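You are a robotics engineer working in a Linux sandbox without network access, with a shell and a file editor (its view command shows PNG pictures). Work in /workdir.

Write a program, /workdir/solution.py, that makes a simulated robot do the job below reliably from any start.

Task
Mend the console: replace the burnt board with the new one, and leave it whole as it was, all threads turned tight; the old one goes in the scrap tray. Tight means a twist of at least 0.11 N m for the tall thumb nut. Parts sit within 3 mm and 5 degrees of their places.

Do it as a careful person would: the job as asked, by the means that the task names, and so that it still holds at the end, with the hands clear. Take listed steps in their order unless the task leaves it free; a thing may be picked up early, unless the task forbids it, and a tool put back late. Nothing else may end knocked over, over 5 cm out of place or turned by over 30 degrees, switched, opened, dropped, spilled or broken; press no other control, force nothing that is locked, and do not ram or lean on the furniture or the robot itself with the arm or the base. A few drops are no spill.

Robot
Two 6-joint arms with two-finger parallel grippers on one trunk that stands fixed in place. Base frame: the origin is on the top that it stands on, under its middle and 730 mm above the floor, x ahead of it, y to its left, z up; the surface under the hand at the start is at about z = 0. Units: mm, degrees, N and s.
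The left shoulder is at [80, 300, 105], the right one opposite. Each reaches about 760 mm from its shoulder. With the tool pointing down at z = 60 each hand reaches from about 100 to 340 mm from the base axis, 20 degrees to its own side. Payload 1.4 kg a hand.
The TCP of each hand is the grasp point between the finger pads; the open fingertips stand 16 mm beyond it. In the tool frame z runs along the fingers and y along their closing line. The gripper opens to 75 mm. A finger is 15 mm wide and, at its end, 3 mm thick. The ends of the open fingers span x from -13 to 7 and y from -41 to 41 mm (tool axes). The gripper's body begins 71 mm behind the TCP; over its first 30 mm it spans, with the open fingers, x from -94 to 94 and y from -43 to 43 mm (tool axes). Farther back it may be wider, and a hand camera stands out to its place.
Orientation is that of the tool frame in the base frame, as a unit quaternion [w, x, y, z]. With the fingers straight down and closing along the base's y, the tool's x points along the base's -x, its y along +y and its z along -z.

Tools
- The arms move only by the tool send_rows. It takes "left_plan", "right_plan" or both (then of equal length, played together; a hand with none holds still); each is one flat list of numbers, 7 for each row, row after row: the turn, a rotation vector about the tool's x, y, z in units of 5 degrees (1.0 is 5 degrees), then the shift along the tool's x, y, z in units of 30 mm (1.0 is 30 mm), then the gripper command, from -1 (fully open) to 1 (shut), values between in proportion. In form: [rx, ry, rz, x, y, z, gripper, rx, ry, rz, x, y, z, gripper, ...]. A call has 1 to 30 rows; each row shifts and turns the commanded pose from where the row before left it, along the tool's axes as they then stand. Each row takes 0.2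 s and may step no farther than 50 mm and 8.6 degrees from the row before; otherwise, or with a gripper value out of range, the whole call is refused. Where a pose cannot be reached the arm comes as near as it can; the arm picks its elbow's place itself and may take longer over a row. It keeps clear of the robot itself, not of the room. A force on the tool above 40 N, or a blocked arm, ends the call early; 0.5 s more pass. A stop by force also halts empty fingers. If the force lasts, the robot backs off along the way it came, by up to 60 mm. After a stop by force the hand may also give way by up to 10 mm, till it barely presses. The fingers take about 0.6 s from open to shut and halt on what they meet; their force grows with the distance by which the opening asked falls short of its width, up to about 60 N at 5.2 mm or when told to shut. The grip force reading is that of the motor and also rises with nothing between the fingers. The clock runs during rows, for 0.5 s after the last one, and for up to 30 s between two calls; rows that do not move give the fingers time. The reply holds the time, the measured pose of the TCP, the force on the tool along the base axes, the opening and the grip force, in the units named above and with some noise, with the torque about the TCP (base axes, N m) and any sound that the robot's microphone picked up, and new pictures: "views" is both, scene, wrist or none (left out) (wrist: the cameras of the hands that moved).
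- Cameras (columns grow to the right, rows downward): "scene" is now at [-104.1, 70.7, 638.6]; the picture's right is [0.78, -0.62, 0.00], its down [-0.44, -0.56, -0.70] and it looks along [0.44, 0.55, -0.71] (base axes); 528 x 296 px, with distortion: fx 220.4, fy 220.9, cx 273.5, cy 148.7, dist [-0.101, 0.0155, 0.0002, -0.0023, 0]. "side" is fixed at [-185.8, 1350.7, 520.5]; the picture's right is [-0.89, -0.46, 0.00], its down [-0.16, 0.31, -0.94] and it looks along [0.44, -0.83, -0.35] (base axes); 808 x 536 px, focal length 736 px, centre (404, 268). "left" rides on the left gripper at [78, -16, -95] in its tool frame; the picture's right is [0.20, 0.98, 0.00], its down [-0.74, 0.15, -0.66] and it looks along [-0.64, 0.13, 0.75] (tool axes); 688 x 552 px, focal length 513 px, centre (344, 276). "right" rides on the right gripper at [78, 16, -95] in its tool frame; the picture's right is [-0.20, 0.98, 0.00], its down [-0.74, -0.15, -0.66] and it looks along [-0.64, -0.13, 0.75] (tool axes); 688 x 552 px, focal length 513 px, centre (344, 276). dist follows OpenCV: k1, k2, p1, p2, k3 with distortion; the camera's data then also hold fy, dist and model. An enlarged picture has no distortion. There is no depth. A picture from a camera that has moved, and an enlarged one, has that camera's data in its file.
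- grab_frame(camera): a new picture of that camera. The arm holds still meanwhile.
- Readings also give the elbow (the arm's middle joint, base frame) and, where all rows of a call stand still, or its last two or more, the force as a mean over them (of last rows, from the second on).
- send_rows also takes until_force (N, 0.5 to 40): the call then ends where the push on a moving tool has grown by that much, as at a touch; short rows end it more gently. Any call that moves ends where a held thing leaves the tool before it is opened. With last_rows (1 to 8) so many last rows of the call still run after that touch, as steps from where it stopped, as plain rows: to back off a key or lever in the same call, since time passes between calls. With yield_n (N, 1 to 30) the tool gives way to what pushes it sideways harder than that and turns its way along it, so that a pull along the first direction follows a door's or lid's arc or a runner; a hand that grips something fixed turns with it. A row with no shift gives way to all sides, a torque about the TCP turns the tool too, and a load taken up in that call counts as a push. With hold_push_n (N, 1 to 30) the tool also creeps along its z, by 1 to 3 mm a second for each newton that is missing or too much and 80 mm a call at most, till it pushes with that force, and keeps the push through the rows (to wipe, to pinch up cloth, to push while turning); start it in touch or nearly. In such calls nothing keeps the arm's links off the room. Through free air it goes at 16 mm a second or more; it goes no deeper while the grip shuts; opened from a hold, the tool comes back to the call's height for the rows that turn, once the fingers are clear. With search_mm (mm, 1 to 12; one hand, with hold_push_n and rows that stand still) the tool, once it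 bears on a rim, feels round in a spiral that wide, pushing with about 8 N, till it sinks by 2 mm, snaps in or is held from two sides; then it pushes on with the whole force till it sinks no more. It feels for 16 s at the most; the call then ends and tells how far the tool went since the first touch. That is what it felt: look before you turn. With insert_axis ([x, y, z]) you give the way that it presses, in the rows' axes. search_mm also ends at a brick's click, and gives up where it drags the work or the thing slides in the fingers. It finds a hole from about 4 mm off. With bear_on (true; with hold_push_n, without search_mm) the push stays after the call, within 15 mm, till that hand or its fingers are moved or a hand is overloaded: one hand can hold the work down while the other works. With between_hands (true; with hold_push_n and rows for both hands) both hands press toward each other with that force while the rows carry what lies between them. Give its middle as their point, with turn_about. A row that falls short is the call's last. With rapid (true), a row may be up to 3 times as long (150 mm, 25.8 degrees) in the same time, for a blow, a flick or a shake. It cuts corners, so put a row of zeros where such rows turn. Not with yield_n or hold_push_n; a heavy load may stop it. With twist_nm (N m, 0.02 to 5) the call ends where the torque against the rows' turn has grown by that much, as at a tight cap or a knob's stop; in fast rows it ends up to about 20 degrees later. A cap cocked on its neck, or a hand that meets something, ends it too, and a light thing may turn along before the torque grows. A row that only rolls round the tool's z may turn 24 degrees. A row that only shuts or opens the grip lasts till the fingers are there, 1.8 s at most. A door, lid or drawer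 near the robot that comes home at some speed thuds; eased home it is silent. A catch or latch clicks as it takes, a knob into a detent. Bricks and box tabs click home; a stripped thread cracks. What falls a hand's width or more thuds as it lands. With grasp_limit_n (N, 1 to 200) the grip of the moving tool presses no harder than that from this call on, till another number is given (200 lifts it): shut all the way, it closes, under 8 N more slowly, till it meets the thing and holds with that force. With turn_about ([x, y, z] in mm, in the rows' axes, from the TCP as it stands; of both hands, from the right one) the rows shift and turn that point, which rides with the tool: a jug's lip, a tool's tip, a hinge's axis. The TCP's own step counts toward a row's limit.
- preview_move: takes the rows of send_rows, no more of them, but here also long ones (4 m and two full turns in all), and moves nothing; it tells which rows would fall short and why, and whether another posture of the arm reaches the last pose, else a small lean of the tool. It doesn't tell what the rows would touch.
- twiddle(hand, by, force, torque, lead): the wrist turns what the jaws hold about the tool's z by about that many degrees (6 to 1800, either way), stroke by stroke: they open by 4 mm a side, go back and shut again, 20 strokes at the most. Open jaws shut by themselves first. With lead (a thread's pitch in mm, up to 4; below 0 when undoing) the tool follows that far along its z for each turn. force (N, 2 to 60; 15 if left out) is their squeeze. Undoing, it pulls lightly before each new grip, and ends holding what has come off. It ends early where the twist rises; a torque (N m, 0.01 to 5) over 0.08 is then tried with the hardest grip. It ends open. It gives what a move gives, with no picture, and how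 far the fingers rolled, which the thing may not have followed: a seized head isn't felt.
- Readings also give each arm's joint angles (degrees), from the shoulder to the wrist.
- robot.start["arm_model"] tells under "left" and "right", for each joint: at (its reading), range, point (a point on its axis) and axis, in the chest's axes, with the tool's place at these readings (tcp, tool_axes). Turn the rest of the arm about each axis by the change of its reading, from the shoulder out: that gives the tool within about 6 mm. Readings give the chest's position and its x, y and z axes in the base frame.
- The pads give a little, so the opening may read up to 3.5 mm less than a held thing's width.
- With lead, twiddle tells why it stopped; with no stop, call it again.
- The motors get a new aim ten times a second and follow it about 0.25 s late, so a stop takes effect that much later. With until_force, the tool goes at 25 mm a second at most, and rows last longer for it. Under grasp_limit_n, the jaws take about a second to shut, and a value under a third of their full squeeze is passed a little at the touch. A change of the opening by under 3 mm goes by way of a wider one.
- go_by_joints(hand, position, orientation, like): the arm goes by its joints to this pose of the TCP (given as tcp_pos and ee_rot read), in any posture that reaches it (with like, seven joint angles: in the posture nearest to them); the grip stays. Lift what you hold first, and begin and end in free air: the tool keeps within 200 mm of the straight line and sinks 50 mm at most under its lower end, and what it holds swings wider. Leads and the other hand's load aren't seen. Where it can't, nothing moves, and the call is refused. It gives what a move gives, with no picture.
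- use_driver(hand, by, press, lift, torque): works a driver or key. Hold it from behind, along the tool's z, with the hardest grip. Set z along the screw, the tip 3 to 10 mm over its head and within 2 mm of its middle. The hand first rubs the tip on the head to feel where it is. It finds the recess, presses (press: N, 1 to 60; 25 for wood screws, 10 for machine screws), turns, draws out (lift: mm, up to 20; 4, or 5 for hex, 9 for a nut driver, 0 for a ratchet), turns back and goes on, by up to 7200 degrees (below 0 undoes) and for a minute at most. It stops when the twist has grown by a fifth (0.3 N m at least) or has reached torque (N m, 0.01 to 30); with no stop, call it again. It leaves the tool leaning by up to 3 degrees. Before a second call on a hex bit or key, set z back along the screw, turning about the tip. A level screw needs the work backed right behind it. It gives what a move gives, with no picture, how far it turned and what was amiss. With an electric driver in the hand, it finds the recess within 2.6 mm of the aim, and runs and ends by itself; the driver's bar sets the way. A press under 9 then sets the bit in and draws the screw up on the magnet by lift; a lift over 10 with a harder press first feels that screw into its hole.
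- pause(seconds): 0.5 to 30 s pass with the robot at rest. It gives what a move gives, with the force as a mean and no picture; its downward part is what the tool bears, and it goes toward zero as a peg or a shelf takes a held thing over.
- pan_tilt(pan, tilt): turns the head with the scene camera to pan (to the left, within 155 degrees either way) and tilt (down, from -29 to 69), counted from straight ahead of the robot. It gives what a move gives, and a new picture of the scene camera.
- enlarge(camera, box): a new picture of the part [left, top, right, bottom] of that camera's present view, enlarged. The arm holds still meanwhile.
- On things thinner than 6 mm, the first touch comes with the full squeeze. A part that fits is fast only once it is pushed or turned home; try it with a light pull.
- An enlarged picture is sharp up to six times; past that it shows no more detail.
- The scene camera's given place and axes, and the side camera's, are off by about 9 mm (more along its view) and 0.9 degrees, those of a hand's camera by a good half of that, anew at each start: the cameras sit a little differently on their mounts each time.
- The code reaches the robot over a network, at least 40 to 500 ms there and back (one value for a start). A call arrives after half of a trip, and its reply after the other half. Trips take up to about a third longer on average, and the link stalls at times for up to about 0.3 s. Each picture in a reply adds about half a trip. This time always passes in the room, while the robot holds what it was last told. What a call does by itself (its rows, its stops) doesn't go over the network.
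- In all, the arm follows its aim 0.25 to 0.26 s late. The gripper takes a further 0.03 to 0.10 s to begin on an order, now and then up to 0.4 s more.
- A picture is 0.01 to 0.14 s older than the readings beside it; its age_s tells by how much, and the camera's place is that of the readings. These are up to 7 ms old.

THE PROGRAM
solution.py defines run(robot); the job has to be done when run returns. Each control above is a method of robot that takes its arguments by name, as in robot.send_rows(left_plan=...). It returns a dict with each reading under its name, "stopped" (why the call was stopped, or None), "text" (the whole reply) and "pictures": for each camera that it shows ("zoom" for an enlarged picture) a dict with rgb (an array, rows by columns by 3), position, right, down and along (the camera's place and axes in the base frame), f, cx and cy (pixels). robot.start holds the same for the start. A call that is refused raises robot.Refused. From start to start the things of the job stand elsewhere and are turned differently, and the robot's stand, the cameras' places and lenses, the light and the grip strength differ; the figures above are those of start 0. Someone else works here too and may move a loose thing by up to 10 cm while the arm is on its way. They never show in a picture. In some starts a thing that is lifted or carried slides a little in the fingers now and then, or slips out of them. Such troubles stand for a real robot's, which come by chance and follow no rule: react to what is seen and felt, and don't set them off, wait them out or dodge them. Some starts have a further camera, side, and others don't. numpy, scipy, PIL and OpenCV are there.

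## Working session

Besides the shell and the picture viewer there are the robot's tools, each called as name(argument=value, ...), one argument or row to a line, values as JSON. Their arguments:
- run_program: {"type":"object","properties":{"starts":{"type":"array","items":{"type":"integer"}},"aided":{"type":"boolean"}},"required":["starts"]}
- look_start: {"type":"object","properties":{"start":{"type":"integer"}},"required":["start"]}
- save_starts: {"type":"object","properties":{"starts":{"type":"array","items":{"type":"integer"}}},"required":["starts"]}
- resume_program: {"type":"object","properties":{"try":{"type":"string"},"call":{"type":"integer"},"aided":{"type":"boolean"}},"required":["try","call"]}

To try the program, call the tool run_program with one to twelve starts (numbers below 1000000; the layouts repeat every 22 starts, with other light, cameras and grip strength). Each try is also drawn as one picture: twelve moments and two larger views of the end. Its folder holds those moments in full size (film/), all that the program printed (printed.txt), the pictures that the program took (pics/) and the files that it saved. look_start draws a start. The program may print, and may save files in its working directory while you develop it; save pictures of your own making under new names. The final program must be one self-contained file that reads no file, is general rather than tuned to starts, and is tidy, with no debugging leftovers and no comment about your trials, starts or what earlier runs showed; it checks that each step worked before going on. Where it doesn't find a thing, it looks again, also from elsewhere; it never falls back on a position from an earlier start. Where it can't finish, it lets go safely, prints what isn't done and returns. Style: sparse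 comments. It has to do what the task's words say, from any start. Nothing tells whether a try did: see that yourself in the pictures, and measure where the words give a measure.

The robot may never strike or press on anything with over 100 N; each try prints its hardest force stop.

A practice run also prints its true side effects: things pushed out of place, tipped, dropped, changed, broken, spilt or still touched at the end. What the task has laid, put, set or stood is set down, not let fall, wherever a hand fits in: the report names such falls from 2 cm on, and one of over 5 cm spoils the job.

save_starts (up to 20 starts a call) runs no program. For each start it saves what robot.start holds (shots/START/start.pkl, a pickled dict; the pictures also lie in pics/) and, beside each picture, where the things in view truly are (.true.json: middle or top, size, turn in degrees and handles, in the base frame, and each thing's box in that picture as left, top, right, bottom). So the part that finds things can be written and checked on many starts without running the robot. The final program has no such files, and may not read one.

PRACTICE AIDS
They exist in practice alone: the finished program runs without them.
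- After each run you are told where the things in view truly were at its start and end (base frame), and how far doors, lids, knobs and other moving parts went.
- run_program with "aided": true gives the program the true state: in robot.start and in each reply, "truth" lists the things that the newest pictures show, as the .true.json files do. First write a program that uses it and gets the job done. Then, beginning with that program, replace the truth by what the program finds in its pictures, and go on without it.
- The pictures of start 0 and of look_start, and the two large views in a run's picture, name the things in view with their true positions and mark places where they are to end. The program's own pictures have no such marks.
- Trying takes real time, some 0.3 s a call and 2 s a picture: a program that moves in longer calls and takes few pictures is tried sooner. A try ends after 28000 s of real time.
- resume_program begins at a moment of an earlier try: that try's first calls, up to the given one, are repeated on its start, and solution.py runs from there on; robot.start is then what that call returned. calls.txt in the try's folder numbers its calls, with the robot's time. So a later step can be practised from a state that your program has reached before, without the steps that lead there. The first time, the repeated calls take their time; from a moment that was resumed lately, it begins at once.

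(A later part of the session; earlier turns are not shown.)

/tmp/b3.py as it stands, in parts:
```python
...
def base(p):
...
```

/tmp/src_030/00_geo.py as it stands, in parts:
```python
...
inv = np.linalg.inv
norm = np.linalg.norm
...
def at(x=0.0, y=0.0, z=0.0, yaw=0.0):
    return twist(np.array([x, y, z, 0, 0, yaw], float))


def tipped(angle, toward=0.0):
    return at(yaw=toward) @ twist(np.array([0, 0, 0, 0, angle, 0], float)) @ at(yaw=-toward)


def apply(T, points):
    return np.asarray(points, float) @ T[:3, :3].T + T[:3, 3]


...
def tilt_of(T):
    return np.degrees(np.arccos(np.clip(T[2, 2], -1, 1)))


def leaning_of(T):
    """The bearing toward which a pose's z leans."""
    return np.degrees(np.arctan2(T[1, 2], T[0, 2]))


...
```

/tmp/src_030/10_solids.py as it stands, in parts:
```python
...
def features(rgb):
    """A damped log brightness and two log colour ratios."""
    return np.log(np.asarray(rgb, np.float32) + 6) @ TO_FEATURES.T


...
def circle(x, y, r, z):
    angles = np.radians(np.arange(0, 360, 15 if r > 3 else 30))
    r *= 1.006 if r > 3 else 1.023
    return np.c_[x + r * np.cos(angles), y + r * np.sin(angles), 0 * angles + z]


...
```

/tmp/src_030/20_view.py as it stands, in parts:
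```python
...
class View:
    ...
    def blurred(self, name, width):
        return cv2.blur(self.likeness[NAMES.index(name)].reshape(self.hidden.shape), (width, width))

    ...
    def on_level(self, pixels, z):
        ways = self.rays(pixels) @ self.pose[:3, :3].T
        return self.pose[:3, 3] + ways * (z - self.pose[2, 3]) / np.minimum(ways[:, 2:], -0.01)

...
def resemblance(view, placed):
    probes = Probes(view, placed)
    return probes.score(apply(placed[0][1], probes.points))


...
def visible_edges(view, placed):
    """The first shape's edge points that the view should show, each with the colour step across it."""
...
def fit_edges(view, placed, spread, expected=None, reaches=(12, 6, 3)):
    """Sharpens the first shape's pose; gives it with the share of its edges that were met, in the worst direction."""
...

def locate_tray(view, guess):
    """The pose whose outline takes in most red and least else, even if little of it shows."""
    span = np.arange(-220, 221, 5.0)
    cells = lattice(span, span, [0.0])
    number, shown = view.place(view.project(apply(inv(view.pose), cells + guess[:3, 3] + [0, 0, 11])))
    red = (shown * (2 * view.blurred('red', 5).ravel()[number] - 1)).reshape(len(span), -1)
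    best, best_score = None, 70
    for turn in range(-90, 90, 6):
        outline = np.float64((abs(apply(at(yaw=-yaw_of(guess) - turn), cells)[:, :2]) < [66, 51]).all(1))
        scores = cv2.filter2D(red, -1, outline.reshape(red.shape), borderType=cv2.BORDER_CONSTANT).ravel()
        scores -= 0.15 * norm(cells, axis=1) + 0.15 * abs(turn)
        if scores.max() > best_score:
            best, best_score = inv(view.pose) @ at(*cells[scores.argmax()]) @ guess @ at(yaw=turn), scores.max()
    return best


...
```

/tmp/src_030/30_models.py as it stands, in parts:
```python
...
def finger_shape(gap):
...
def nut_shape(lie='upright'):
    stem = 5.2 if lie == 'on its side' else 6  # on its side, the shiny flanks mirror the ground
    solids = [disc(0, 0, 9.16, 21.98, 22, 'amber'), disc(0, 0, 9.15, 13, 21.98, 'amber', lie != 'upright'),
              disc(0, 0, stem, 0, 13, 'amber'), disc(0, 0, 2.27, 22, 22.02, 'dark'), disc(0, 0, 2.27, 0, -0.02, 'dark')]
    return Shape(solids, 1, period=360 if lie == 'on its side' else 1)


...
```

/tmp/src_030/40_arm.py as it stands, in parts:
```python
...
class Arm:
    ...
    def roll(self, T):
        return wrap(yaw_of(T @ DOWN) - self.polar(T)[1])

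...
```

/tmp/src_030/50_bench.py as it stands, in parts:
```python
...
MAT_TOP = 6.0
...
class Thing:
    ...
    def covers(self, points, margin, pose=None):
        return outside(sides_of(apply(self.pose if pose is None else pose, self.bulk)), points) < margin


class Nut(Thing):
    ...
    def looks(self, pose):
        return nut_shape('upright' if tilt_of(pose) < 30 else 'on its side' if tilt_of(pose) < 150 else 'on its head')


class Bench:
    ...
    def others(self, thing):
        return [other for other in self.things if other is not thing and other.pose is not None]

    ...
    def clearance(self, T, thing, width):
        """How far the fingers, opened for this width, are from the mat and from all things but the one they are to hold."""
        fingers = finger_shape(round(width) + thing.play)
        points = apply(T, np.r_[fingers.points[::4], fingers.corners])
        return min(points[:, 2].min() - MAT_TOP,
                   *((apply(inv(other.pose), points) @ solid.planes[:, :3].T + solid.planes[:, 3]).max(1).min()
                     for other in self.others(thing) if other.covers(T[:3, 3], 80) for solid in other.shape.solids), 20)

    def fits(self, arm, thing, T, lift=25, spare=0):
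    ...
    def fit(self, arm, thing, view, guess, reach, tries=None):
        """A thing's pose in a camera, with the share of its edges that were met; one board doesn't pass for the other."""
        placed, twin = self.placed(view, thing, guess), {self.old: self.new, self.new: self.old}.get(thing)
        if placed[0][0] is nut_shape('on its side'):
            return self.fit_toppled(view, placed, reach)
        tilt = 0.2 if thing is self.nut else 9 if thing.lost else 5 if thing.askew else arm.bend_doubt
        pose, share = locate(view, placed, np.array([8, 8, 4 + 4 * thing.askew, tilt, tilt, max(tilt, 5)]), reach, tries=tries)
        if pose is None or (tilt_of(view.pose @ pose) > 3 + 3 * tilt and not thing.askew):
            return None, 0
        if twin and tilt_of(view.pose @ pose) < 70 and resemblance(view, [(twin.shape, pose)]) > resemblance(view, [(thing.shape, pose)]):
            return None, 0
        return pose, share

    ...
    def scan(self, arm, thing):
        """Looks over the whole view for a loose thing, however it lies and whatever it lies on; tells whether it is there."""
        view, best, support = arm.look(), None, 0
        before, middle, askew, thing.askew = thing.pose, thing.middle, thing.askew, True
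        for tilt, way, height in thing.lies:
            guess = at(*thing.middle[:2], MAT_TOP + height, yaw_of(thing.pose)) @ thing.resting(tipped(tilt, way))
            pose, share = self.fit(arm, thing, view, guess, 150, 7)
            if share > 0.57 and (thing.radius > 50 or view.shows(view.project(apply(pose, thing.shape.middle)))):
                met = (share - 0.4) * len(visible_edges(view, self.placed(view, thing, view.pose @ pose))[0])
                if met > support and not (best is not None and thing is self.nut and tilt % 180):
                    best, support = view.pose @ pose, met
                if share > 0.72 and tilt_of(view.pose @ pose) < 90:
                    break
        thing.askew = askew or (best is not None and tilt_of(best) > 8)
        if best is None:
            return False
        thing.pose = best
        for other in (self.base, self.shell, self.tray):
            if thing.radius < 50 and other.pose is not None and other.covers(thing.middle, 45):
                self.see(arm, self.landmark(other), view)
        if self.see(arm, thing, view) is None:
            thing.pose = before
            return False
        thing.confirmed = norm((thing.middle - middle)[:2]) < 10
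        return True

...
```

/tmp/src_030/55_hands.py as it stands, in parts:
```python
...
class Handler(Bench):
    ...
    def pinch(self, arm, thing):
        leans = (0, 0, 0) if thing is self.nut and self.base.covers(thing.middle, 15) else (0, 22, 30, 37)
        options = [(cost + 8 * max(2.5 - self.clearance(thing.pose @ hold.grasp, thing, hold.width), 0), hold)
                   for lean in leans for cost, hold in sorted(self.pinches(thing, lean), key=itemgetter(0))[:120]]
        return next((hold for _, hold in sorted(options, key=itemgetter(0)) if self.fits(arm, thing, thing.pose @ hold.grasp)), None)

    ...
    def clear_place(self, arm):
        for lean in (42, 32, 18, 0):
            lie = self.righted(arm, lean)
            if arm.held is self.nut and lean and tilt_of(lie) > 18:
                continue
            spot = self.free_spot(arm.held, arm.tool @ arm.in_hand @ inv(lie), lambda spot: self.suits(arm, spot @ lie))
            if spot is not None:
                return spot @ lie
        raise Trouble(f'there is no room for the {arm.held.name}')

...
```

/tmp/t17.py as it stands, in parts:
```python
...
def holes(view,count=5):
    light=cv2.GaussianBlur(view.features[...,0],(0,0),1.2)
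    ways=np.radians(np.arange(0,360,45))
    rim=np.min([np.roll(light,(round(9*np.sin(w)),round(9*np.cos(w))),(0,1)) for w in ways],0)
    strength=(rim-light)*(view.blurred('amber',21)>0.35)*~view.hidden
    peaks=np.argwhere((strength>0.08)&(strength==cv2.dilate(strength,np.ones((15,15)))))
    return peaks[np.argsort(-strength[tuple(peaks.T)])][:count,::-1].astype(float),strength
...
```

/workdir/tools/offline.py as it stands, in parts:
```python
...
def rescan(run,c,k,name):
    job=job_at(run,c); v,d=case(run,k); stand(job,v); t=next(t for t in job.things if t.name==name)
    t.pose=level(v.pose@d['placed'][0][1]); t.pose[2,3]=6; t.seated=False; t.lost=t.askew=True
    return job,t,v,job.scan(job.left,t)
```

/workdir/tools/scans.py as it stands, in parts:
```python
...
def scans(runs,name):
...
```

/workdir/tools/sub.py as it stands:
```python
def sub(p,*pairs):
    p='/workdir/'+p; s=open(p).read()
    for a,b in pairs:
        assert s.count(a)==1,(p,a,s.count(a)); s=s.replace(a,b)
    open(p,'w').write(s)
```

```bash
cd /workdir && cat src/40_arm.py; cat tools/hooks.py; cat tools/resume.py; cat tools/scans.py tools/dev.py
```

```text
# Moving

JOINTS = [0, 1, 3, 4, 5, 6]
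FRICTION = np.array([0.3, 1.0, 0.85, 0.7, 0.45, 0.55])
MOUNTS = {'left': [78.1, -16.4, -94.5, -34.31, -28.0, 74.72], 'right': [78.1, 16.4, -94.5, -29.46, -36.24, 96.82]}
UP = np.array([0, 0, 1.0])
GRIPPER_BODY = lattice(np.linspace(-94, 94, 9), [-43, 0, 43], [-71])


class Trouble(Exception):
    pass


def raised(T, height):
    return at(z=height) @ T


class Arm:
    """One soft arm. Its aim runs ahead of each joint by a learnt lead, and its readings are bent to match what it sees."""

    def __init__(self, robot, hand):
        self.robot, self.hand = robot, hand
        model = robot.start['arm_model'][hand]
        chest = np.array(robot.start['chest position'])
        self.zero = np.array(model['at'])[JOINTS]
        self.range = np.array(model['range'])[JOINTS].T
        self.points = np.array(model['point'])[JOINTS] + chest
        self.axes = np.array(model['axis'])[JOINTS]
        self.axes /= norm(self.axes, axis=1)[:, None]
        self.flange = at(*model['tcp'] + chest)
        self.flange[:3, :3] = Rotation.from_matrix(np.array(model['tool_axes']).T).as_matrix()
        self.leads = np.array([FRICTION, -FRICTION])
        self.bend, self.bend_doubt = np.zeros(3), 3.0
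        self.opening, self.squeeze, self.sound = 75.0, 200, ''
        self.held = self.in_hand = self.least_gap = self.mount = None
        self.note(robot.start)
        self.aim = self.q

    def fk(self, q, jacobian=False):
        T, axes, points = np.eye(4), [], []
        turns = Rotation.from_rotvec(self.axes * np.radians(q - self.zero)[:, None]).as_matrix()
        for point, axis, turn in zip(self.points, self.axes, turns):
            axes.append(T[:3, :3] @ axis)
            points.append(apply(T, point))
            step = np.eye(4)
            step[:3, :3], step[:3, 3] = turn, point - turn @ point
            T = T @ step
        T = T @ self.flange
        if jacobian:
            return T, np.c_[np.radians(np.cross(axes, T[:3, 3] - np.array(points))), axes].T
        return T

    def ik(self, T, seed):
        """Joint angles for a reading; out of reach, the tool leans rather than falls short."""
        low, high = self.range + [[2], [-2]]
        q, weight = np.clip(seed, low, high), np.array([1, 1, 1, 0.3, 0.3, 0.3])
        for _ in range(40):
            now, J = self.fk(q, True)
            J, error = J * weight[:, None], gap_between(now, T) * weight
            free = np.ones(6, bool)
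            for _ in range(2):
                step = np.linalg.solve((J * free).T @ (J * free) + 1e-3 * np.eye(6), (J * free).T @ error)
                free &= ~(((q <= low) & (step < 0)) | ((q >= high) & (step > 0)))
            q = np.clip(q + step * min(1, 15 / max(abs(step).max(), 1e-9)), low, high)
            if abs(step).max() < 0.003:
                break
        return q

    def polar(self, T):
        x, y = T[:2, 3] - self.points[0, :2]
        return np.hypot(x, y), np.degrees(np.arctan2(y, x))

    def around(self, radius, bearing, z, roll=0):
        return at(*self.points[0, :2], z, bearing) @ at(radius, yaw=roll) @ DOWN

    def bent(self, T, sign=1):
        turn = twist(np.r_[0, 0, 0, sign * apply(at(yaw=self.polar(T)[1]), self.bend)])
        return at(*T[:3, 3]) @ turn @ at(*-T[:3, 3]) @ T

    def level_by(self, pose):
        """Takes the tilt out of the readings that makes this level thing look askew."""
        error = np.degrees(np.cross(pose[:3, 2], UP))
        self.bend = self.bend + apply(at(yaw=-self.polar(self.reading)[1]), error)

    @property
    def tool(self):
        return self.bent(self.reading)

    def roll(self, T):
        return wrap(yaw_of(T @ DOWN) - self.polar(T)[1])

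    def posture(self, T):
        return self.ik(self.bent(T, -1), np.array([-self.polar(T)[1], 15, 95, 65, 90, self.roll(T)]))

    def reaches(self, T, lift=25):
        radius, bearing = self.polar(T)
        if not 125 < radius < 500 or abs(bearing) > 110 or abs(self.roll(T)) > 112:
            return False
        if norm(gap_between(self.bent(self.fk(self.posture(raised(T, lift)))), raised(T, lift))) > 1:
            return False
        if radius > 175 + 4 * tilt_of(T @ DOWN):
            return True
        way = np.linspace(self.aim, self.posture(T), 10)
        return 'body' not in self.robot.preview_move(**self.plan(map(self.row, way, way[1:])))['text']

    def note(self, reply):
        w, x, y, z = reply[self.hand + '_ee_rot']
        self.reading = at(*reply[self.hand + '_tcp_pos'])
        self.reading[:3, :3] = Rotation.from_quat([x, y, z, w]).as_matrix()
        q = np.array(reply[self.hand + '_joint angles'])[JOINTS]
        now, J = self.fk(q, True)
        self.q = q + np.linalg.solve(J.T @ J + 0.3 * np.eye(6), J.T @ gap_between(now, self.reading))
        self.gap = reply[self.hand + '_finger_gap']
        self.force = np.array(reply.get(self.hand + '_mean force', reply[self.hand + '_ft_force']))
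        self.torque = reply[self.hand + '_moment'][2]
        self.sound = reply.get('heard') or self.sound

    def reset(self, q):
        """Puts the robot's aim where this program takes it to be."""
        T = self.fk(q)
        x, y, z, w = Rotation.from_matrix(T[:3, :3]).as_quat().tolist()
        self.note(self.robot.go_by_joints(hand=self.hand, position=T[:3, 3].tolist(), orientation=[w, x, y, z],
                                          like=np.insert(q, 2, 0).tolist()))
        self.aim = q

    def calibrate(self):
        """Finds out from the sight of the fingers how the hand's camera is mounted."""
        nominal, best = inv(twist(np.array(MOUNTS[self.hand]))), 0.5
        for radius in (300, 250, 200):
            self.reset(self.posture(self.around(radius, self.polar(self.reading)[1], 150)))
            pose, share = locate_fingers(View(self.picture()), finger_shape(self.gap), nominal)
            if share > best:
                best, self.mount = share, inv(pose)
            if best > 0.85:
                break
        if self.mount is None:
            raise Trouble(f'the {self.hand} camera does not show the fingers')

    def picture(self):
        return self.robot.grab_frame(camera=self.hand)['pictures'][self.hand]

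    def look(self):
        view = View(self.picture(), self.tool @ self.mount)
        view.hide(finger_shape(self.gap), inv(self.mount))
        view.hidden[-40:] = True
        return view

    def outline(self):
        """Points on the hand and its load, in the tool's frame."""
        points = [finger_shape(max(self.gap, self.opening)).corners, GRIPPER_BODY]
        if self.held:
            points.append(apply(self.in_hand, self.held.bulk))
        return np.concatenate(points)

    def row(self, start, end):
        step = untwist(inv(self.fk(start)) @ self.fk(end))
        return np.r_[step[3:] / 5, step[:3] / 30, 1 - self.opening / 37.5]

    def plan(self, rows):
        return {self.hand + '_plan': np.ravel(list(rows)).tolist()}

    def play(self, aims, rapid=False, **options):
        """Sends joint aims as rows; tells whether a stop on torque ended them."""
        aims, stopped = list(np.clip(aims, self.range[0] + 0.3, self.range[1] - 0.3)), None
        while aims and not stopped:
            rows = []
            while aims and len(rows) < 30:
                aim = aims.pop(0)
                while norm(self.row(self.aim, aim)[:6].reshape(2, 3), axis=1).max() > (4.8 if rapid else 1.6):
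                    aims.insert(0, aim)
                    aim = (self.aim + aim) / 2
                rows.append(self.row(self.aim, aim))
                self.aim = aim
            reply = self.robot.send_rows(**self.plan(rows), views='none', rapid=rapid, **options)
            self.note(reply)
            stopped = reply['stopped']
            if stopped or 'out of reach' in reply['text']:
                self.resume()
        if self.held and self.gap < self.least_gap:
            thing, self.held = self.held, None
            thing.pose, thing.seated, thing.lost = self.tool @ self.in_hand, False, True
            raise Trouble(f'the {thing.name} has slipped from the fingers')
        if stopped and 'torque' not in stopped:
            raise Trouble(stopped)
        return bool(stopped)

    def resume(self):
        for rise in (0, 10, 30):
            with suppress(self.robot.Refused):
                return self.reset(self.ik(raised(self.reading, rise), self.q) + self.leads.mean(0))
        self.aim = self.q

    def follow(self, path, learn=0.7, rest=0, **options):
        """Runs through joint angles, leading each joint by its friction."""
        there, way, aims = self.q, np.zeros(6), []
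        aim = np.clip(self.aim, self.q + self.leads[1], self.q + self.leads[0])
        for q in path:
            up, down = q > there + 0.06, q < there - 0.06
            aim = np.select([up, down], q + self.leads, aim)
            there, way = np.where(up | down, q, there), np.select([up, down], [1, -1], way)
            aims.append(aim)
        if len(aims) == 1:
            aims.insert(0, (self.aim + aim) / 2)
        stopped = self.play(aims + [aim] * rest, **options)
        self.lesson = np.clip(there - self.q, -0.8, 0.8) * np.where([way > 0, way < 0], 1, 0.4 * abs(way))
        self.learn(learn)
        return stopped

    def learn(self, share):
        leads = self.leads + share * self.lesson
        self.leads = np.clip(leads.mean(0), -1, 1) + np.clip((leads[0] - leads[1]) / 2, 0.5 * FRICTION, 1.4 * FRICTION) * [[1], [-1]]

    def line(self, poses, step=30, turn=6.5):
        """Joint angles through the poses: straight over short ways, else swinging round the shoulder at an even height."""
        path, start = [], self.q
        for end in map(self.posture, poses):
            A, B = self.fk(start), self.fk(end)
            shift, swing = B[:3, 3] - A[:3, 3], end - start
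            turning = max(norm(gap_between(A, B)[3:]), abs(swing[5] - swing[0]))
            count = int(max(norm(shift) / step, turning / turn)) + 1
            axes = slice(0, 3) if norm(shift[:2]) < 60 else slice(2, 3)
            for share in np.arange(1, count + 1) / count:
                T = self.fk(start + share * swing)
                T[axes, 3] = (A[:3, 3] + share * shift)[axes]
                path.append(self.ik(T, start + share * swing))
            start = end
        return path

    def go(self, *poses, step=30, **options):
        self.follow(self.line(poses, step), **options)

    def settle(self, T, within=1.0, tries=4):
        goal = self.posture(T)
        for _ in range(tries):
            error = gap_between(self.reading, self.fk(goal))
            if norm(error[:2]) < within and abs(error[2]) < 2 * within and norm(error[3:]) < within:
                return
            self.follow([goal])

    def grip(self, opening, squeeze=None):
        options = {}
        if squeeze and squeeze != self.squeeze:
            self.squeeze = options['grasp_limit_n'] = squeeze
        self.opening = min(opening, 75)
        self.play([self.aim] * 2, **options)

    def relax(self):
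        self.play([self.q + self.leads.mean(0)] * 2)

    def push(self, depth, step=3):
        """Aims below (above, if negative) where the tool is, and so presses with about 0.8 N for each mm it is kept from."""
        T = self.tool
        self.follow(self.line([raised(T, -depth)], step), learn=0, rest=3)
        return T[2, 3] - self.tool[2, 3]

    def touch(self, T, beyond=8, step=3):
        """Sinks toward a pose until something bears the tool; tells how far above the pose that is, or None."""
        height = self.tool[2, 3] - T[2, 3]
        while height > -beyond:
            height -= step
            self.follow([self.posture(raised(T, height))], learn=0, rest=2)
            above = self.tool[2, 3] - T[2, 3]
            if above - height > 2.5 and self.force[2] > 2.5:
                return above
            self.learn(0.5 * (self.force[2] < 2))
        return None


# ---- dev hooks
import pickle, sys, os, traceback
np.set_printoptions(precision=1, suppress=True, linewidth=220)
CASES={}; CALLS=[0]; NOW=[0.0]; LOG=[]; SHOT=[0]
def say(*a): print(f'{NOW[0]:6.1f} c{CALLS[0]}',*a,file=open('log.txt','a'))
class Spy:
    def __init__(s,robot): s.__dict__['r']=robot
    def __getattr__(s,k):
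        f=getattr(s.r,k)
        if k in('start','Refused'): return f
        def g(**kw):
            try: r=f(**kw)
            except Exception as e: say('EXC',k,e); raise
            CALLS[0]+=1; NOW[0]=r.get('t',NOW[0])
            if r.get('truth') and r.get('pictures'):
                say('      truth',*[f"{t['name'].split()[-1][:5]}{np.array(t['centre']).round(1).tolist()}{t.get('yaw',0):.0f}" for t in r['truth'] if 'centre' in t and t['name'].split()[-1] in('nut','base','board')])
            odd={a:v for a,v in r.items() if not(a.startswith(('left_','right_','chest','head','left joints','right joints','stopped in')) or a in('t','text','truth','pictures')) and v}
            if odd: say('  !',k,odd)
            return r
        return g
def wrapm(cls,name,show):
    f=getattr(cls,name)
    def g(self,*a,**k):
        r=f(self,*a,**k); show(self,r,*a,**k); return r
    setattr(cls,name,g)
def P(T): return None if T is None else np.r_[T[:3,3],yaw_of(T)]
def TP(T): return np.r_[T[:3,3],yaw_of(T@DOWN),(T@DOWN)[:2,2]*57.3]
_follow=Arm.follow
def follow(self,path,**k):
    r=_follow(self,path,**k); e=gap_between(self.fk(path[-1]),self.reading)
    LOG.append(dict(t=NOW[0],call=CALLS[0],aim=self.aim.copy(),q=self.q.copy(),goal=path[-1],force=self.force,torque=self.torque,gap=self.gap,tool=self.tool,leads=self.leads.copy()))
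    say('    mv',sys._getframe(1).f_code.co_name,len(path),TP(self.tool),'err',e,'F',self.force,'M',self.torque,'gap',self.gap)
    return r
Arm.follow=follow
wrapm(Arm,'grip',lambda s,r,*a,**k:say('   grip',a,s.gap,TP(s.tool)))
wrapm(Arm,'touch',lambda s,r,*a,**k:say('   touch',r))
wrapm(Arm,'calibrate',lambda s,r:say(' mount',untwist(inv(twist(np.array(MOUNTS[s.hand])))@s.mount)))
def draw(view,placed,tag):
    im=(255*(view.rgb/255.)**.7).astype(np.uint8).copy(); shape,pose=placed[0]
    idx,ac,st=visible_edges(view,placed)
    if len(idx):
        px=view.project(apply(pose,shape.points[idx])); o,w=find_edges(view,px,ac,st,3); ok=((abs(o)<1.3)&(w>0)).any(1)
        for p,k in zip(px,ok): cv2.circle(im,tuple(np.round(p*8).astype(int).tolist()),7,(0,255,0) if k else (255,0,255),-1,cv2.LINE_AA,3)
    cv2.putText(im,tag,(5,im.shape[0]-10),0,.7,(255,255,0),2); os.makedirs('fit',exist_ok=True)
    cv2.imwrite(f'fit/{SHOT[0]:03d}.jpg',im[:,:,::-1]); SHOT[0]+=1
JOB=[None]
def nm(shape): return next((t.name for t in JOB[0].things if t.shape is shape),next((f'thumb nut@{a}' for a,l in ((0,'upright'),(77,'on its side'),(180,'on its head')) if nut_shape(l) is shape),'?'))
_locate=locate
def locate(view,placed,spread,reach=0,least=.5,tries=None):
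    pose,share=_locate(view,placed,spread,reach,least,tries)
    if tries and pose is None and getattr(view,'kept',0): return pose,share
    return keep(view,placed,spread,reach,pose,share)
_toppled=Bench.fit_toppled
Bench.fit_toppled=lambda s,view,placed,reach:keep(view,placed,None,reach,*_toppled(s,view,placed,reach))
def keep(view,placed,spread,reach,pose,share):
    n=nm(placed[0][0]); view.kept=1
    say(f'  fit#{SHOT[0]}',n,'NONE' if pose is None else f'{share:.2f} {untwist(inv(placed[0][1])@pose)}')
    os.makedirs('fit',exist_ok=True)
    pickle.dump(dict(jpg=cv2.imencode('.png',view.rgb)[1],f=view.f,centre=view.centre,pose=view.pose,hidden=np.packbits(view.hidden),placed=[(nm(s),p) for s,p in placed],spread=spread,reach=reach,found=pose,share=share,call=CALLS[0]),open(f'fit/{SHOT[0]:03d}.pkl','wb'))
    draw(view,placed if pose is None else along_with(placed,pose),f'{SHOT[0]} c{CALLS[0]} {n} '+('NONE' if pose is None else f'{share:.2f}'))
    return pose,share
def _spot(s,r,view,thing):
    say('  spot',thing.name,P(r[0]),round(r[1],2))
wrapm(Bench,'spot_in',_spot)
wrapm(Bench,'scan',lambda s,r,arm,t:say('  SCAN',t.name,r,f'tilt {tilt_of(t.pose):.0f} dir {leaning_of(t.pose):.0f}',t.middle))
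wrapm(Bench,'see',lambda s,r,arm,thing,*a,**k:say('  see',thing.name,P(thing.pose),f'tilt {tilt_of(thing.pose):.0f}'*bool(thing.askew),None if r is None else round(r,1),'bend',arm.bend[:2]))
wrapm(Bench,'see_held',lambda s,r,arm,*a:say('  HELD off',untwist(inv(s.seat_of(arm.held))@arm.tool@arm.in_hand),'inhand',untwist(inv(arm.in_hand@arm.held.grasp(180*(arm.in_hand[1,1]<0))))))
def _tr(self,*a): Exception.__init__(self,*a); say('TROUBLE',*a,[f.name for f in traceback.extract_stack()[-12:-1] if f.name not in('g','follow','attempt','run')])
Trouble.__init__=_tr
for _n in('hunt','recover','regroup','bring','give_up','search','put_aside','insert','regrip','feel_in'):
    def _pre(n=_n):
        f=getattr(Repair,n)
        def g(self,*a,**k):
            say(' >',n,*[getattr(x,'name',getattr(x,'hand','')) for x in a]); return f(self,*a,**k)
        setattr(Repair,n,g)
    _pre()
wrapm(Bench,'misfit',lambda s,r,arm,t,*a:say('  MISFIT',t.name,r))
wrapm(Bench,'free_spot',lambda s,r,thing,*a:say(' spot for',thing.name,P(r)))
wrapm(Handler,'pinch',lambda s,r,arm,t:say('  PINCH',t.name,r and (TP(t.pose@r.grasp),f'w {r.width:.1f} theta {tilt_of(r.grasp@DOWN):.0f} room {s.clearance(t.pose@r.grasp,t,r.width):.1f}',apply(r.grasp,[0,0,10]))))
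wrapm(Handler,'clear_place',lambda s,r,arm:say('  PLACE',arm.held.name,P(r),f'tilt {tilt_of(r):.0f} lean {tilt_of(r@inv(arm.in_hand)@DOWN):.0f}'))
wrapm(Handler,'clasp',lambda s,r,arm,t,h:h.proper and r or say('  CLASP',t.name,r,h.proper,round(h.width,1)))
DROP=[]; STEPNO=[-1]; RNG=[None]; _travel=Bench.travel
def travel(self,arm,goal):
    if RNG[0] is None: RNG[0]=np.random.default_rng(int(abs(self.robot.start['left_tcp_pos'][0]*1e4+self.robot.start['right_tcp_pos'][1]*10)))
    if not(arm.held and STEPNO[0] in DROP and norm(gap_between(arm.tool,goal)[:2])>40): return _travel(self,arm,goal)
    DROP.remove(STEPNO[0]); play=arm.play
    def spoilt(aims,**k):
        del arm.play; aims=list(aims); n=min(int(RNG[0].uniform(.1,1)*len(aims))+2,30,len(aims)); rows=[]
        for i,aim in enumerate(aims[:n]):
            if i==n-2: arm.opening=min(arm.gap+8,75)
            rows.append(arm.row(arm.aim,aim)); arm.aim=aim
        say('INJECTED drop',arm.held.name,n,len(aims)); arm.note(self.robot.send_rows(**arm.plan(rows),views='none')); arm.go.__self__.opening=0
        arm.play([arm.aim]*3)
    arm.play=spoilt; return _travel(self,arm,goal)
Bench.travel=travel
_steps=Repair.steps
def steps(self):
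    JOB[0]=self; out=[('regroup',self.regroup)] if PATCH else []
    for k,(name,f) in enumerate(_steps(self)):
        def g(k=k,name=name,f=f):
            say('STEP',k,name); STEPNO[0]=k; save(self,k)
            try: f()
            finally: pickle.dump(LOG,open('log.pkl','wb'))
        if FIRST<=k<=LAST: out.append((name,g))
    return out
Repair.steps=steps
def save(job,k):
    arms={a.hand:{x:(v.name if isinstance(v,Thing) else v) for x,v in a.__dict__.items() if x!='robot'} for a in (job.left,job.right)}
    th={t.name:{x:v for x,v in t.__dict__.items() if x in('pose','seated','spot','seat','lost','askew')} for t in job.things}
    rest={x:v for x,v in job.__dict__.items() if not isinstance(v,(Arm,Thing,Spy)) and x!='things'}
    pickle.dump((arms,th,rest,CALLS[0],{x:job.robot.start[x] for x in job.robot.start if x!='truth'}),open(f'state{k}.pkl','wb'))
_run=run
def run(robot):
    global FIRST,LAST,STATE,PATCH
    spy=Spy(robot)
    if CASES and robot.start['t']>1:
        FIRST,LAST,STATE,PATCH=CASES[min(CASES,key=lambda t:abs(t-robot.start['t']))]
    if STATE:
        arms,th,rest,CALLS[0],st=pickle.load(open(STATE,'rb')); spy.__dict__['start']=st; _init=Repair.__init__
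        def init(job,r):
            _init(job,r); job.__dict__.update(rest)
            for t in job.things: t.__dict__.update(th[t.name])
            for a in (job.left,job.right):
                a.__dict__.update(arms[a.hand]); a.held=next((t for t in job.things if t.name==a.held),None)
            exec(PATCH,dict(globals(),job=job,now=robot.start,L=job.left))
        Repair.__init__=init
    try: _run(spy)
    except Exception: say('CRASH',traceback.format_exc()); raise
    say('END')
def _st(run,k): return f'/workdir/runs/{run}/state{k}.pkl'
_SYNC='L.note(now); L.aim=L.q+L.leads.mean(0); job.outline_mat(); job.nut.seat=at(-18,-28,19.8)\n'
def _lost(x,y): return _SYNC+f'L.opening=0; L.held=None; L.in_hand=inv(job.nut.grasp(0)); job.nut.seated=False; job.nut.lost=True; job.nut.pose=at({x},{y},60)\n'
CASES={493.6:(6,6,_st('023_start117',6),_lost(298,309)),
       320.7:(3,4,_st('023_start112',3),_lost(336,318)),
       1539.7:(7,9,_st('023_start113',7),_SYNC),
       1072.0:(7,9,_st('023_start115',7),_SYNC)}
import re
def scans(runs,name):
    out=[]
    for run in runs:
        last=None
        for l in open(f'/workdir/runs/{run}/log.txt'):
            m=re.search(r' c(\d+) +fit#(\d+) ',l)
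            if m: last=int(m.group(2))
            m=re.search(r' c(\d+) +SCAN (.*?) (True|False) (.*)',l)
            if m and m.group(2)==name: out.append((run,int(m.group(1)),last,m.group(3)=='True',m.group(4)))
    return out
import sys,os,pickle,glob,json
sys.path.insert(0,'/workdir/tools')
for f in sorted(glob.glob('/workdir/src/*.py')): exec(compile(open(f).read(),f,'exec'))
from pics import load,rect
np.set_printoptions(precision=2,suppress=True,linewidth=200)
def overlay(view,shape,pose,others=(),g=.7,im=None,s=1):
    if im is None: im=cv2.resize((255*(view.rgb/255.)**g).astype(np.uint8),None,fx=s,fy=s,interpolation=cv2.INTER_CUBIC)
    idx,ac,st=visible_edges(view,[(shape,pose),*others])
    if len(idx):
      px=view.project(apply(pose,shape.points[idx])); o,w=find_edges(view,px,ac,st,3); ok=((abs(o)<1.3)&(w>0)).any(1)
      for p,k in zip(px,ok): cv2.circle(im,tuple(np.round(((p+.5)*s-.5)*8).astype(int).tolist()),8,(0,255,0) if k else (255,0,255),-1,cv2.LINE_AA,3)
    return im
def grid(ims,cols,out='/workdir/view/a.png',w=None):
    if w: ims=[cv2.resize(i,(w,int(i.shape[0]*w/i.shape[1])),interpolation=cv2.INTER_AREA) for i in ims]
    h=max(i.shape[0] for i in ims); w=max(i.shape[1] for i in ims); W=np.zeros((h*((len(ims)+cols-1)//cols),w*cols,3),np.uint8)
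    for k,i in enumerate(ims): W[h*(k//cols):h*(k//cols)+i.shape[0],w*(k%cols):w*(k%cols)+i.shape[1]]=i
    cv2.imwrite(out,W[:,:,::-1])
def fit_params(build,par,free,views,poses,spread,others=None,reaches=(6,4,3,2),psig=3.,extra=None,group=None,backdrop='mat',keep=None,quiet=False,spacing=2.):
    """Joint edge fit of shape parameters and poses. build(par,i)->solids; group[i]=pose index of view i"""
    par=dict(par); p0=dict(par); poses=list(poses); P0=list(poses); n=len(poses); m=len(free)
    if group is None: group=list(range(n))
    if extra is None: extra=[0]*len(views)
    for reach in reaches:
        H=np.zeros((m+6*n,m+6*n)); g=np.zeros(m+6*n); tot=[]; cache={}
        for i,v in enumerate(views):
            if extra[i] not in cache:
                S=Shape(build(par,extra[i]),spacing); dS=[]
                for k in free:
                    so=build(dict(par,**{k:par[k]+.01}),extra[i]); D=[]
                    for a,b in zip(S.solids,so):
                        for (a0,a1),(b0,b1) in zip(a.edges,b.edges):
                            L=norm(a1-a0)
                            if L>.05:
                                q=max(1,round(L/spacing)); t=(np.arange(q)[:,None]+.5)/q; D.append(((b0-a0)*(1-t)+(b1-a1)*t)/.01)
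                    dS.append(np.concatenate(D))
                cache[extra[i]]=S,(np.stack(dS,2) if m else np.zeros((len(S.points),3,0)))
            S,dS=cache[extra[i]]; gi=group[i]; P=poses[gi]
            idx,ac,st=visible_edges(v,[(S,P),*(others(i,P) if others else ())])
            if keep is not None: k=keep(S.points[idx]); idx,ac,st=idx[k],ac[k],st[k]
            if len(idx)<5: tot.append(0); continue
            pts=S.points[idx]; o,w=find_edges(v,v.project(apply(P,pts)),ac,st,reach)
            W=w/(1+(o/(.5*reach))**2)**2; pk=np.arange(len(idx)),W.argmax(1); o=o[pk]; W=W[pk]; tot.append(((abs(o)<1)&(W>0)).mean())
            J=np.einsum('nk,nkj->nj',ac,pixel_jacobian(v,P,pts)); Jp=np.einsum('nj,njk->nk',J[:,:3],dS[idx])
            A=np.c_[Jp,J]; ii=np.r_[:m,m+6*gi:m+6*gi+6]
            H[np.ix_(ii,ii)]+=A.T*W@A; g[ii]+=A.T*W@o
        for gi in range(n):
            ii=np.arange(m+6*gi,m+6*gi+6); k=1/np.square(spread,dtype=float); H[ii,ii]+=k; g[ii]-=k*untwist(inv(P0[gi])@poses[gi])
        H[range(m),range(m)]+=1/psig**2; g[:m]-=np.array([par[k]-p0[k] for k in free])/psig**2
        x=np.linalg.solve(H,g)
        for j,k in enumerate(free): par[k]+=x[j]
        poses=[P@twist(x[m+6*i:m+6*i+6]) for i,P in enumerate(poses)]
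    sd=np.sqrt(np.diag(inv(H)))
    if not quiet: print(', '.join(f'{k}={par[k]:.2f}({sd[j]:.2f})' for j,k in enumerate(free))); print('share',np.array(tot))
    return par,poses
def logs(run):
    """picture file -> log entry (matched by content)"""
    L=pickle.load(open(f'/workdir/runs/{run}/log.pkl','rb')); out={}
    for f in sorted(glob.glob(f'/workdir/runs/{run}/pics/*_left.png')+glob.glob(f'/workdir/runs/{run}/pics/*_right.png')):
        p=load(f); c=f.split('_')[-1][:-4]
        for l in L:
            if c in l.get('pictures',{}) and np.array_equal(l['pictures'][c]['rgb'][:20],p['rgb'][:20]): out[os.path.basename(f)[:-4]]=l
    return out
def mosaic(views,poses,z,x0,y0,x1,y1,s,g=.6,ticks=10,how='median'):
    A=np.array([[1/s,0,x0],[0,-1/s,y1],[0,0,z],[0,0,1]]); st=[]
    for v,M in zip(views,poses):
        H=np.array([[v.f,0,v.centre[0]],[0,v.f,v.centre[1]],[0,0,1]])@M[:3]@A; sz=(int((x1-x0)*s),int((y1-y0)*s))
        im=cv2.warpPerspective(v.rgb,H,sz,flags=cv2.WARP_INVERSE_MAP|cv2.INTER_CUBIC).astype(np.float32)
        m=cv2.warpPerspective((~v.hidden).astype(np.uint8),H,sz,flags=cv2.WARP_INVERSE_MAP|cv2.INTER_NEAREST); im[m==0]=np.nan; st.append(im.astype(np.float16))
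    import warnings; warnings.simplefilter('ignore')
    im=np.concatenate([np.nan_to_num((np.nanmedian if how=='median' else np.nanmean)(np.array([a[r:r+50] for a in st],np.float32),0)) for r in range(0,sz[1],50)]); im=(255*(im/255)**g).astype(np.uint8).copy()
    for x in range(int(np.ceil(x0/ticks)*ticks),int(x1),ticks): u=int((x-x0)*s); cv2.line(im,(u,0),(u,8),(255,255,0)); cv2.putText(im,str(x),(u-8,20),0,.35,(255,255,0))
    for y in range(int(np.ceil(y0/ticks)*ticks),int(y1),ticks): u=int((y1-y)*s); cv2.line(im,(0,u),(8,u),(255,255,0)); cv2.putText(im,str(y),(10,u+4),0,.35,(255,255,0))
    return im
NOM={'left':twist(np.array([78.1,-16.4,-94.5,-34.31,-28.0,74.72])),'right':twist(np.array([78.1,16.4,-94.5,-29.46,-36.24,96.82]))}
MOUNTS={(k//2,['left','right'][k%2]):inv(p) for k,p in enumerate(pickle.load(open('/workdir/view/mounts.pkl','rb'))[1])}
def mask(v,gap,mount):
    m=np.zeros(v.hidden.shape,np.uint8); m[-60:]=1
    for s in finger_shape(gap).solids: cv2.fillConvexPoly(m,cv2.convexHull(v.project(apply(inv(mount),s.corners)).astype(np.int32)),1)
    v.hidden=cv2.dilate(m,np.ones((9,9)))>0; return v
def crop(f,x,y,w,s,g=.6,h=None):
    rgb=load(f)['rgb'] if isinstance(f,str) else f
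    return cv2.resize((255*(rgb[y:y+(h or w),x:x+w]/255.)**g).astype(np.uint8),None,fx=s,fy=s,interpolation=cv2.INTER_CUBIC)
def colours(views,shapes,poses,acc=None):
    acc={} if acc is None else acc
    for v,S,P in zip(views,shapes,poses):
        px=np.stack(np.meshgrid(np.arange(0,v.size[0],3),np.arange(0,v.size[1],3)),-1); d,n,c,it,ow=cast(v.rays(px.reshape(-1,2)),[(S,P)])
        up=n@P[:3,2]; lab=np.where(it<0,-1,c*2+(up<.7)).reshape(px.shape[:2]).astype(np.float32)
        ok=(cv2.erode(lab,np.ones((3,3)))==cv2.dilate(lab,np.ones((3,3))))&(lab>=0)&~v.hidden[::3,::3]
        for l in np.unique(lab[ok]).astype(int): acc.setdefault(NAMES[l//2]+['','|side'][l%2],[]).append(v.rgb[::3,::3][ok&(lab==l)])
    return acc
def report(acc):
    for k,a in sorted(acc.items()):
        a=np.concatenate(a); f=features(a); print(f'{k:14s}',len(a),np.median(a,0),'f',np.median(f,0),'10%',np.percentile(f,10,0),'90%',np.percentile(f,90,0))
SHAPES={'console':base_shape(),'top shell':shell_shape(),'cartridge':cartridge_shape(),'thumb nut':nut_shape(),'burnt board':board_shape(True),'new board':board_shape(False),'scrap tray':tray_shape()}
SHAPES.update({f'thumb nut@{a}':nut_shape(l) for a,l in ((0,'upright'),(7,'upright'),(77,'on its side'),(110,'on its side'),(180,'on its head'))})
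def case(run,k):
    d=pickle.load(open(f'/workdir/runs/{run}/fit/{k:03d}.pkl','rb')); rgb=cv2.imdecode(d['jpg'],1)
    v=View(dict(rgb=rgb,f=d['f'],cx=d['centre'][0]+.5,cy=d['centre'][1]+.5),d['pose']); v.hidden=np.unpackbits(d['hidden'])[:rgb.shape[0]*rgb.shape[1]].reshape(rgb.shape[:2])>0
    d['names']=[n for n,p in d['placed']]; d['placed']=[(SHAPES[n],p) for n,p in d['placed']]; return v,d
```

```bash
cd /workdir && export OMP_NUM_THREADS=1 && cat > /tmp/p1.py <<'EOF'
from sub import sub
sub('src/55_hands.py',
 ("if arm.held is self.nut and lean and tilt_of(lie) > 18:", "if arm.held is self.nut and lean and 18 < tilt_of(lie) < 70:"),
 ("""        leans = (0, 0, 0) if thing is self.nut and self.base.covers(thing.middle, 15) else (0, 22, 30, 37)
""","""        walled = thing is self.nut and any(other.covers(thing.middle, 15) for other in (self.base, self.tray))
        leans = (0, 0, 0) if walled else (0, 22, 30, 37)
"""))
sub('src/50_bench.py',
 ('''        """How far the fingers, opened for this width, are from the mat and from all things but the one they are to hold."""
        fingers = finger_shape(round(width) + thing.play)
        points = apply(T, np.r_[fingers.points[::4], fingers.corners])
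        return min(points[:, 2].min() - MAT_TOP,
                   *((apply(inv(other.pose), points) @ solid.planes[:, :3].T + solid.planes[:, 3]).max(1).min()
                     for other in self.others(thing) if other.covers(T[:3, 3], 80) for solid in other.shape.solids), 20)
''','''        """How far the fingers, as they close on this width, keep from the mat and from all things but the one they are to hold."""
        fingers = [finger_shape(round(width) + play) for play in (3, thing.play)]
        points = apply(T, np.concatenate([np.r_[shape.points[::4], shape.corners] for shape in fingers]))
        near = [other for other in self.others(thing)
                if other.covers(T[:3, 3], 80) and not (other is self.tray and other.covers(T[:3, 3], -25))]
        return min(points[:, 2].min() - MAT_TOP, 20,
                   *((apply(inv(other.pose), points) @ solid.planes[:, :3].T + solid.planes[:, 3]).max(1).min()
                     for other in near for solid in other.shape.solids))
'''),
 ("""        return nut_shape('upright' if tilt_of(pose) < 30 else 'on its side' if tilt_of(pose) < 150 else 'on its head')
""","""        return nut_shape('upright' if tilt_of(pose) < 12 or not self.askew else 'on its side' if 68 < tilt_of(pose) < 95 else 'askew')
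"""),
 ("""        tilt = 0.2 if thing is self.nut else 9 if thing.lost else 5 if thing.askew else arm.bend_doubt
""","""        tilt = 9 if thing.lost else 5 if thing.askew else arm.bend_doubt
        if thing is self.nut and not 12 < tilt_of(guess) < 168:
            tilt = 0.2
"""),
 ("""        thing.askew = askew or (best is not None and tilt_of(best) > 8)
""","""        if thing is self.nut and (best is None or 30 < tilt_of(best) < 150):
            best = next(iter(locate_by_hole(view, nut_shape('askew'))), best)
        thing.askew = askew or (best is not None and tilt_of(best) > 8)
"""))
sub('src/20_view.py',
 ('''def locate_tray(view, guess):''','''def holes(view):
    """The pixels of small dark spots in the midst of brass."""
    light = cv2.GaussianBlur(view.features[..., 0], (0, 0), 1.2)
    rim = np.min([np.roll(light, shift, (0, 1)) for shift in circle(0, 0, 9, 0)[::3, :2].round().astype(int)], 0)
    depth = (rim - light) * (view.blurred('amber', 21) > 0.35) * ~view.hidden
    peaks = np.argwhere((depth > 0.25) & (depth == cv2.dilate(depth, np.ones((15, 15)))))
    return peaks[np.argsort(-depth[tuple(peaks.T)])][:4, ::-1]


def locate_by_hole(view, shape):
    """Poses in the base frame, the best first, of a nut that leans anyhow and shows the hole in one of its ends."""
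    found = []
    for place in view.on_level(holes(view), 30):
        sight = (view.pose[:3, 3] - place) / norm(view.pose[:3, 3] - place)
        turns = [tipped(tilt, way) for tilt in range(15, 180, 20) for way in np.arange(0, 360, 22 / np.sin(np.radians(tilt)))]
        starts = [inv(view.pose) @ at(*place) @ turn @ at(z=-22 * (turn[:3, 2] @ sight > 0)) for turn in turns if abs(turn[:3, 2] @ sight) > 0.4]
        for start in sorted(starts, key=lambda pose: -resemblance(view, [(shape, pose)]))[:14]:
            pose, share = fit_edges(view, [(shape, start)], [8, 8, 8, 12, 12, 0.1], reaches=(6, 4, 3))
            if share > 0.55 and resemblance(view, [(shape, pose)]) > 0.55:
                found.append(((share - 0.4) * len(visible_edges(view, [(shape, pose)])[0]), view.pose @ pose))
    return [pose for _, pose in sorted(found, key=itemgetter(0), reverse=True)]


def locate_tray(view, guess):'''))
EOF
PYTHONPATH=tools python3 /tmp/p1.py; sed -i "s/'on its head'/'askew'/g" tools/hooks.py tools/dev.py; grep -n "on its head" -r src tools/*.py
cat > /tmp/t18.py <<'EOF'
exec(open('/workdir/tools/offline.py').read())
from multiprocessing import Pool
def one(a):
    run,c,k,ok,txt=a; t0=time.time(); job,t,v,r=rescan(run,c,k,'thumb nut')
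    return a,r,t.pose,time.time()-t0
if __name__=='__main__':
    S=[]
    for run,lo,hi in (('030_start190',185,300),('030_start183',169,300),('029_start178',171,175),('029_start181',168,215),('029_start171',786,790),('029_start171',939,965),('029_start175',172,184),('030_start186',260,268),('030_start191',263,273)):
        S+=[s for s in scans([run],'thumb nut') if lo<=s[1]<=hi]
    print(len(S))
    R=Pool(2).map(one,S); pickle.dump(R,open('/tmp/lean2.pkl','wb'))
    for (run,c,k,ok,txt),r,p,t in R:
        print(run[-3:],c,k,ok,txt[:40],f'{t:.1f}s','->',r,f't{tilt_of(p):.0f} d{leaning_of(p):.0f} {apply(p,[0,0,11]).round()}' if r else '')
EOF
python3 /tmp/t18.py
```

```text
50
190 185 23 False tilt 0 dir 0 [333.  303.5  17. ] 4.9s -> True t45 d157 [351. 281.  31.]
190 187 26 False tilt 0 dir 0 [333.  303.5  17. ] 3.4s -> True t45 d160 [353. 283.  32.]
190 189 29 False tilt 0 dir 0 [333.  303.5  17. ] 5.4s -> True t42 d151 [352. 279.  24.]
190 228 32 False tilt 0 dir 0 [529.3 -66.2  17. ] 4.7s -> False 
190 230 35 False tilt 0 dir 0 [529.3 -66.2  17. ] 0.6s -> False 
190 232 38 False tilt 0 dir 0 [529.3 -66.2  17. ] 3.7s -> False 
190 271 41 False tilt 0 dir 0 [529.4 -66.3  17. ] 6.0s -> False 
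190 273 44 False tilt 0 dir 0 [529.4 -66.3  17. ] 0.4s -> False 
190 275 47 False tilt 0 dir 0 [529.4 -66.3  17. ] 4.1s -> False 
183 169 23 False tilt 0 dir 0 [298.5 279.2  17. ] 4.1s -> True t80 d-68 [308. 249.  26.]
183 171 26 False tilt 0 dir 0 [298.5 279.2  17. ] 2.5s -> False 
183 173 29 False tilt 0 dir 0 [298.5 279.2  17. ] 5.0s -> True t57 d78 [306. 246.  33.]
183 212 32 False tilt 0 dir 0 [199.8 102.8  17. ] 3.4s -> False 
183 214 35 False tilt 0 dir 0 [199.8 102.8  17. ] 2.4s -> False 
183 216 38 False tilt 0 dir 0 [199.8 102.8  17. ] 2.0s -> False 
183 255 41 False tilt 0 dir 0 [520.7 285.8  17. ] 2.3s -> False 
183 257 44 False tilt 0 dir 0 [520.7 285.8  17. ] 1.8s -> False 
183 259 47 False tilt 0 dir 0 [520.7 285.8  17. ] 3.9s -> True t58 d79 [306. 247.  36.]
178 171 30 False tilt 0 dir 0 [356.5 279.7  17. ] 2.8s -> False 
178 173 33 False tilt 0 dir 0 [356.5 279.7  17. ] 3.2s -> True t80 d-160 [355. 232.  20.]
178 175 38 False tilt 0 dir 0 [356.5 279.7  17. ] 4.6s -> True t80 d177 [355. 226.  18.]
181 168 23 False tilt 0 dir 0 [264.1 337.3  17. ] 1.6s -> False 
181 170 26 False tilt 0 dir 0 [264.1 337.3  17. ] 2.1s -> True t39 d-79 [300. 295.  28.]
181 172 29 False tilt 0 dir 0 [264.1 337.3  17. ] 2.6s -> False 
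181 179 34 True tilt 79 dir -58 [301.2 291.8  20.7] 2.3s -> True t39 d-80 [299. 291.  27.]
181 184 38 False tilt 79 dir -58 [301.2 291.8  20.7] 3.7s -> True t37 d-82 [301. 293.  23.]
181 186 41 False tilt 79 dir -58 [301.2 291.8  20.7] 3.3s -> True t14 d-158 [304. 287.  24.]
181 188 46 False tilt 79 dir -58 [301.2 291.8  20.7] 2.7s -> False 
181 198 49 False tilt 0 dir -0 [339.2 327.3  17. ] 3.2s -> True t39 d-80 [299. 291.  28.]
181 200 52 False tilt 0 dir -0 [339.2 327.3  17. ] 3.4s -> True t37 d-82 [301. 292.  28.]
181 202 57 False tilt 0 dir -0 [339.2 327.3  17. ] 3.1s -> False 
181 212 62 True tilt 79 dir -59 [301.8 291.5  20.9] 2.4s -> True t40 d-79 [299. 292.  28.]
171 786 132 False tilt 0 dir -0 [368.7 251.1  17. ] 2.5s -> True t41 d-86 [327. 285.  27.]
171 788 135 False tilt 0 dir -0 [368.7 251.1  17. ] 3.2s -> True t30 d-102 [332. 278.  29.]
171 790 138 False tilt 0 dir -0 [368.7 251.1  17. ] 3.1s -> True t40 d-83 [328. 283.  24.]
171 939 243 False tilt 0 dir -0 [332.1 283.2  17. ] 4.1s -> True t41 d-85 [329. 284.  25.]
171 941 247 False tilt 0 dir -0 [332.1 283.2  17. ] 3.5s -> True t39 d-81 [329. 280.  29.]
171 943 252 True tilt 82 dir -82 [328.3 286.6  14.8] 5.6s -> True t41 d-85 [328. 285.  24.]
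171 961 257 False tilt 82 dir -82 [328.3 286.6  14.8] 4.4s -> True t40 d-86 [329. 282.  22.]
171 963 263 True tilt 0 dir 170 [328.4 270.2  30.5] 2.3s -> True t0 d163 [328. 270.  31.]
175 172 25 False tilt 0 dir 0 [343.4 358.3  17. ] 2.5s -> True t80 d121 [373. 325.  26.]
175 174 30 False tilt 0 dir 0 [343.4 358.3  17. ] 2.2s -> True t78 d-20 [368. 332.  19.]
175 176 35 True tilt 79 dir -151 [372.3 326.1  22.7] 4.8s -> True t80 d-147 [372. 325.  22.]
175 181 39 False tilt 79 dir -151 [372.3 326.1  22.7] 1.9s -> False 
175 183 44 True tilt 81 dir -137 [369.1 336.3  19. ] 2.4s -> True t81 d-133 [369. 336.  19.]
186 260 76 True tilt 180 dir 40 [241.5 287.8  25.4] 4.6s -> True t180 d-18 [242. 288.  25.]
186 267 85 True tilt 180 dir 105 [242.1 289.4  24.8] 4.0s -> True t180 d115 [242. 289.  25.]
191 263 63 False tilt 0 dir 0 [382.6 291.7  17. ] 2.4s -> False 
191 265 67 True tilt 81 dir 173 [429.5 281.3  21.4] 3.0s -> True t79 d172 [431. 282.  21.]
191 272 74 True tilt 80 dir 166 [433.2 277.5  20.9] 2.6s -> False 
```

```bash
cd /workdir && export OMP_NUM_THREADS=1 && cat > /tmp/p2.py <<'EOF'
from sub import sub
sub('src/50_bench.py',(" or not self.askew else 'on its side'"," else 'on its side'"))
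EOF
PYTHONPATH=tools python3 /tmp/p2.py; python3 tools/lint.py; tools/build.sh dev 0 6; echo "DROP+=[3,6]" >> solution.py; cp -r src /tmp/src_031; tail -3 solution.py
```

```text
undefined set()
attrs {'thing.lies', 'job.__dict__'}
unused ['__getattr__']
lines 1933 longest 270
       1072.0:(7,9,_st('023_start115',7),_SYNC)}
FIRST,LAST,STATE,PATCH=0,6,'',''
DROP+=[3,6]
```

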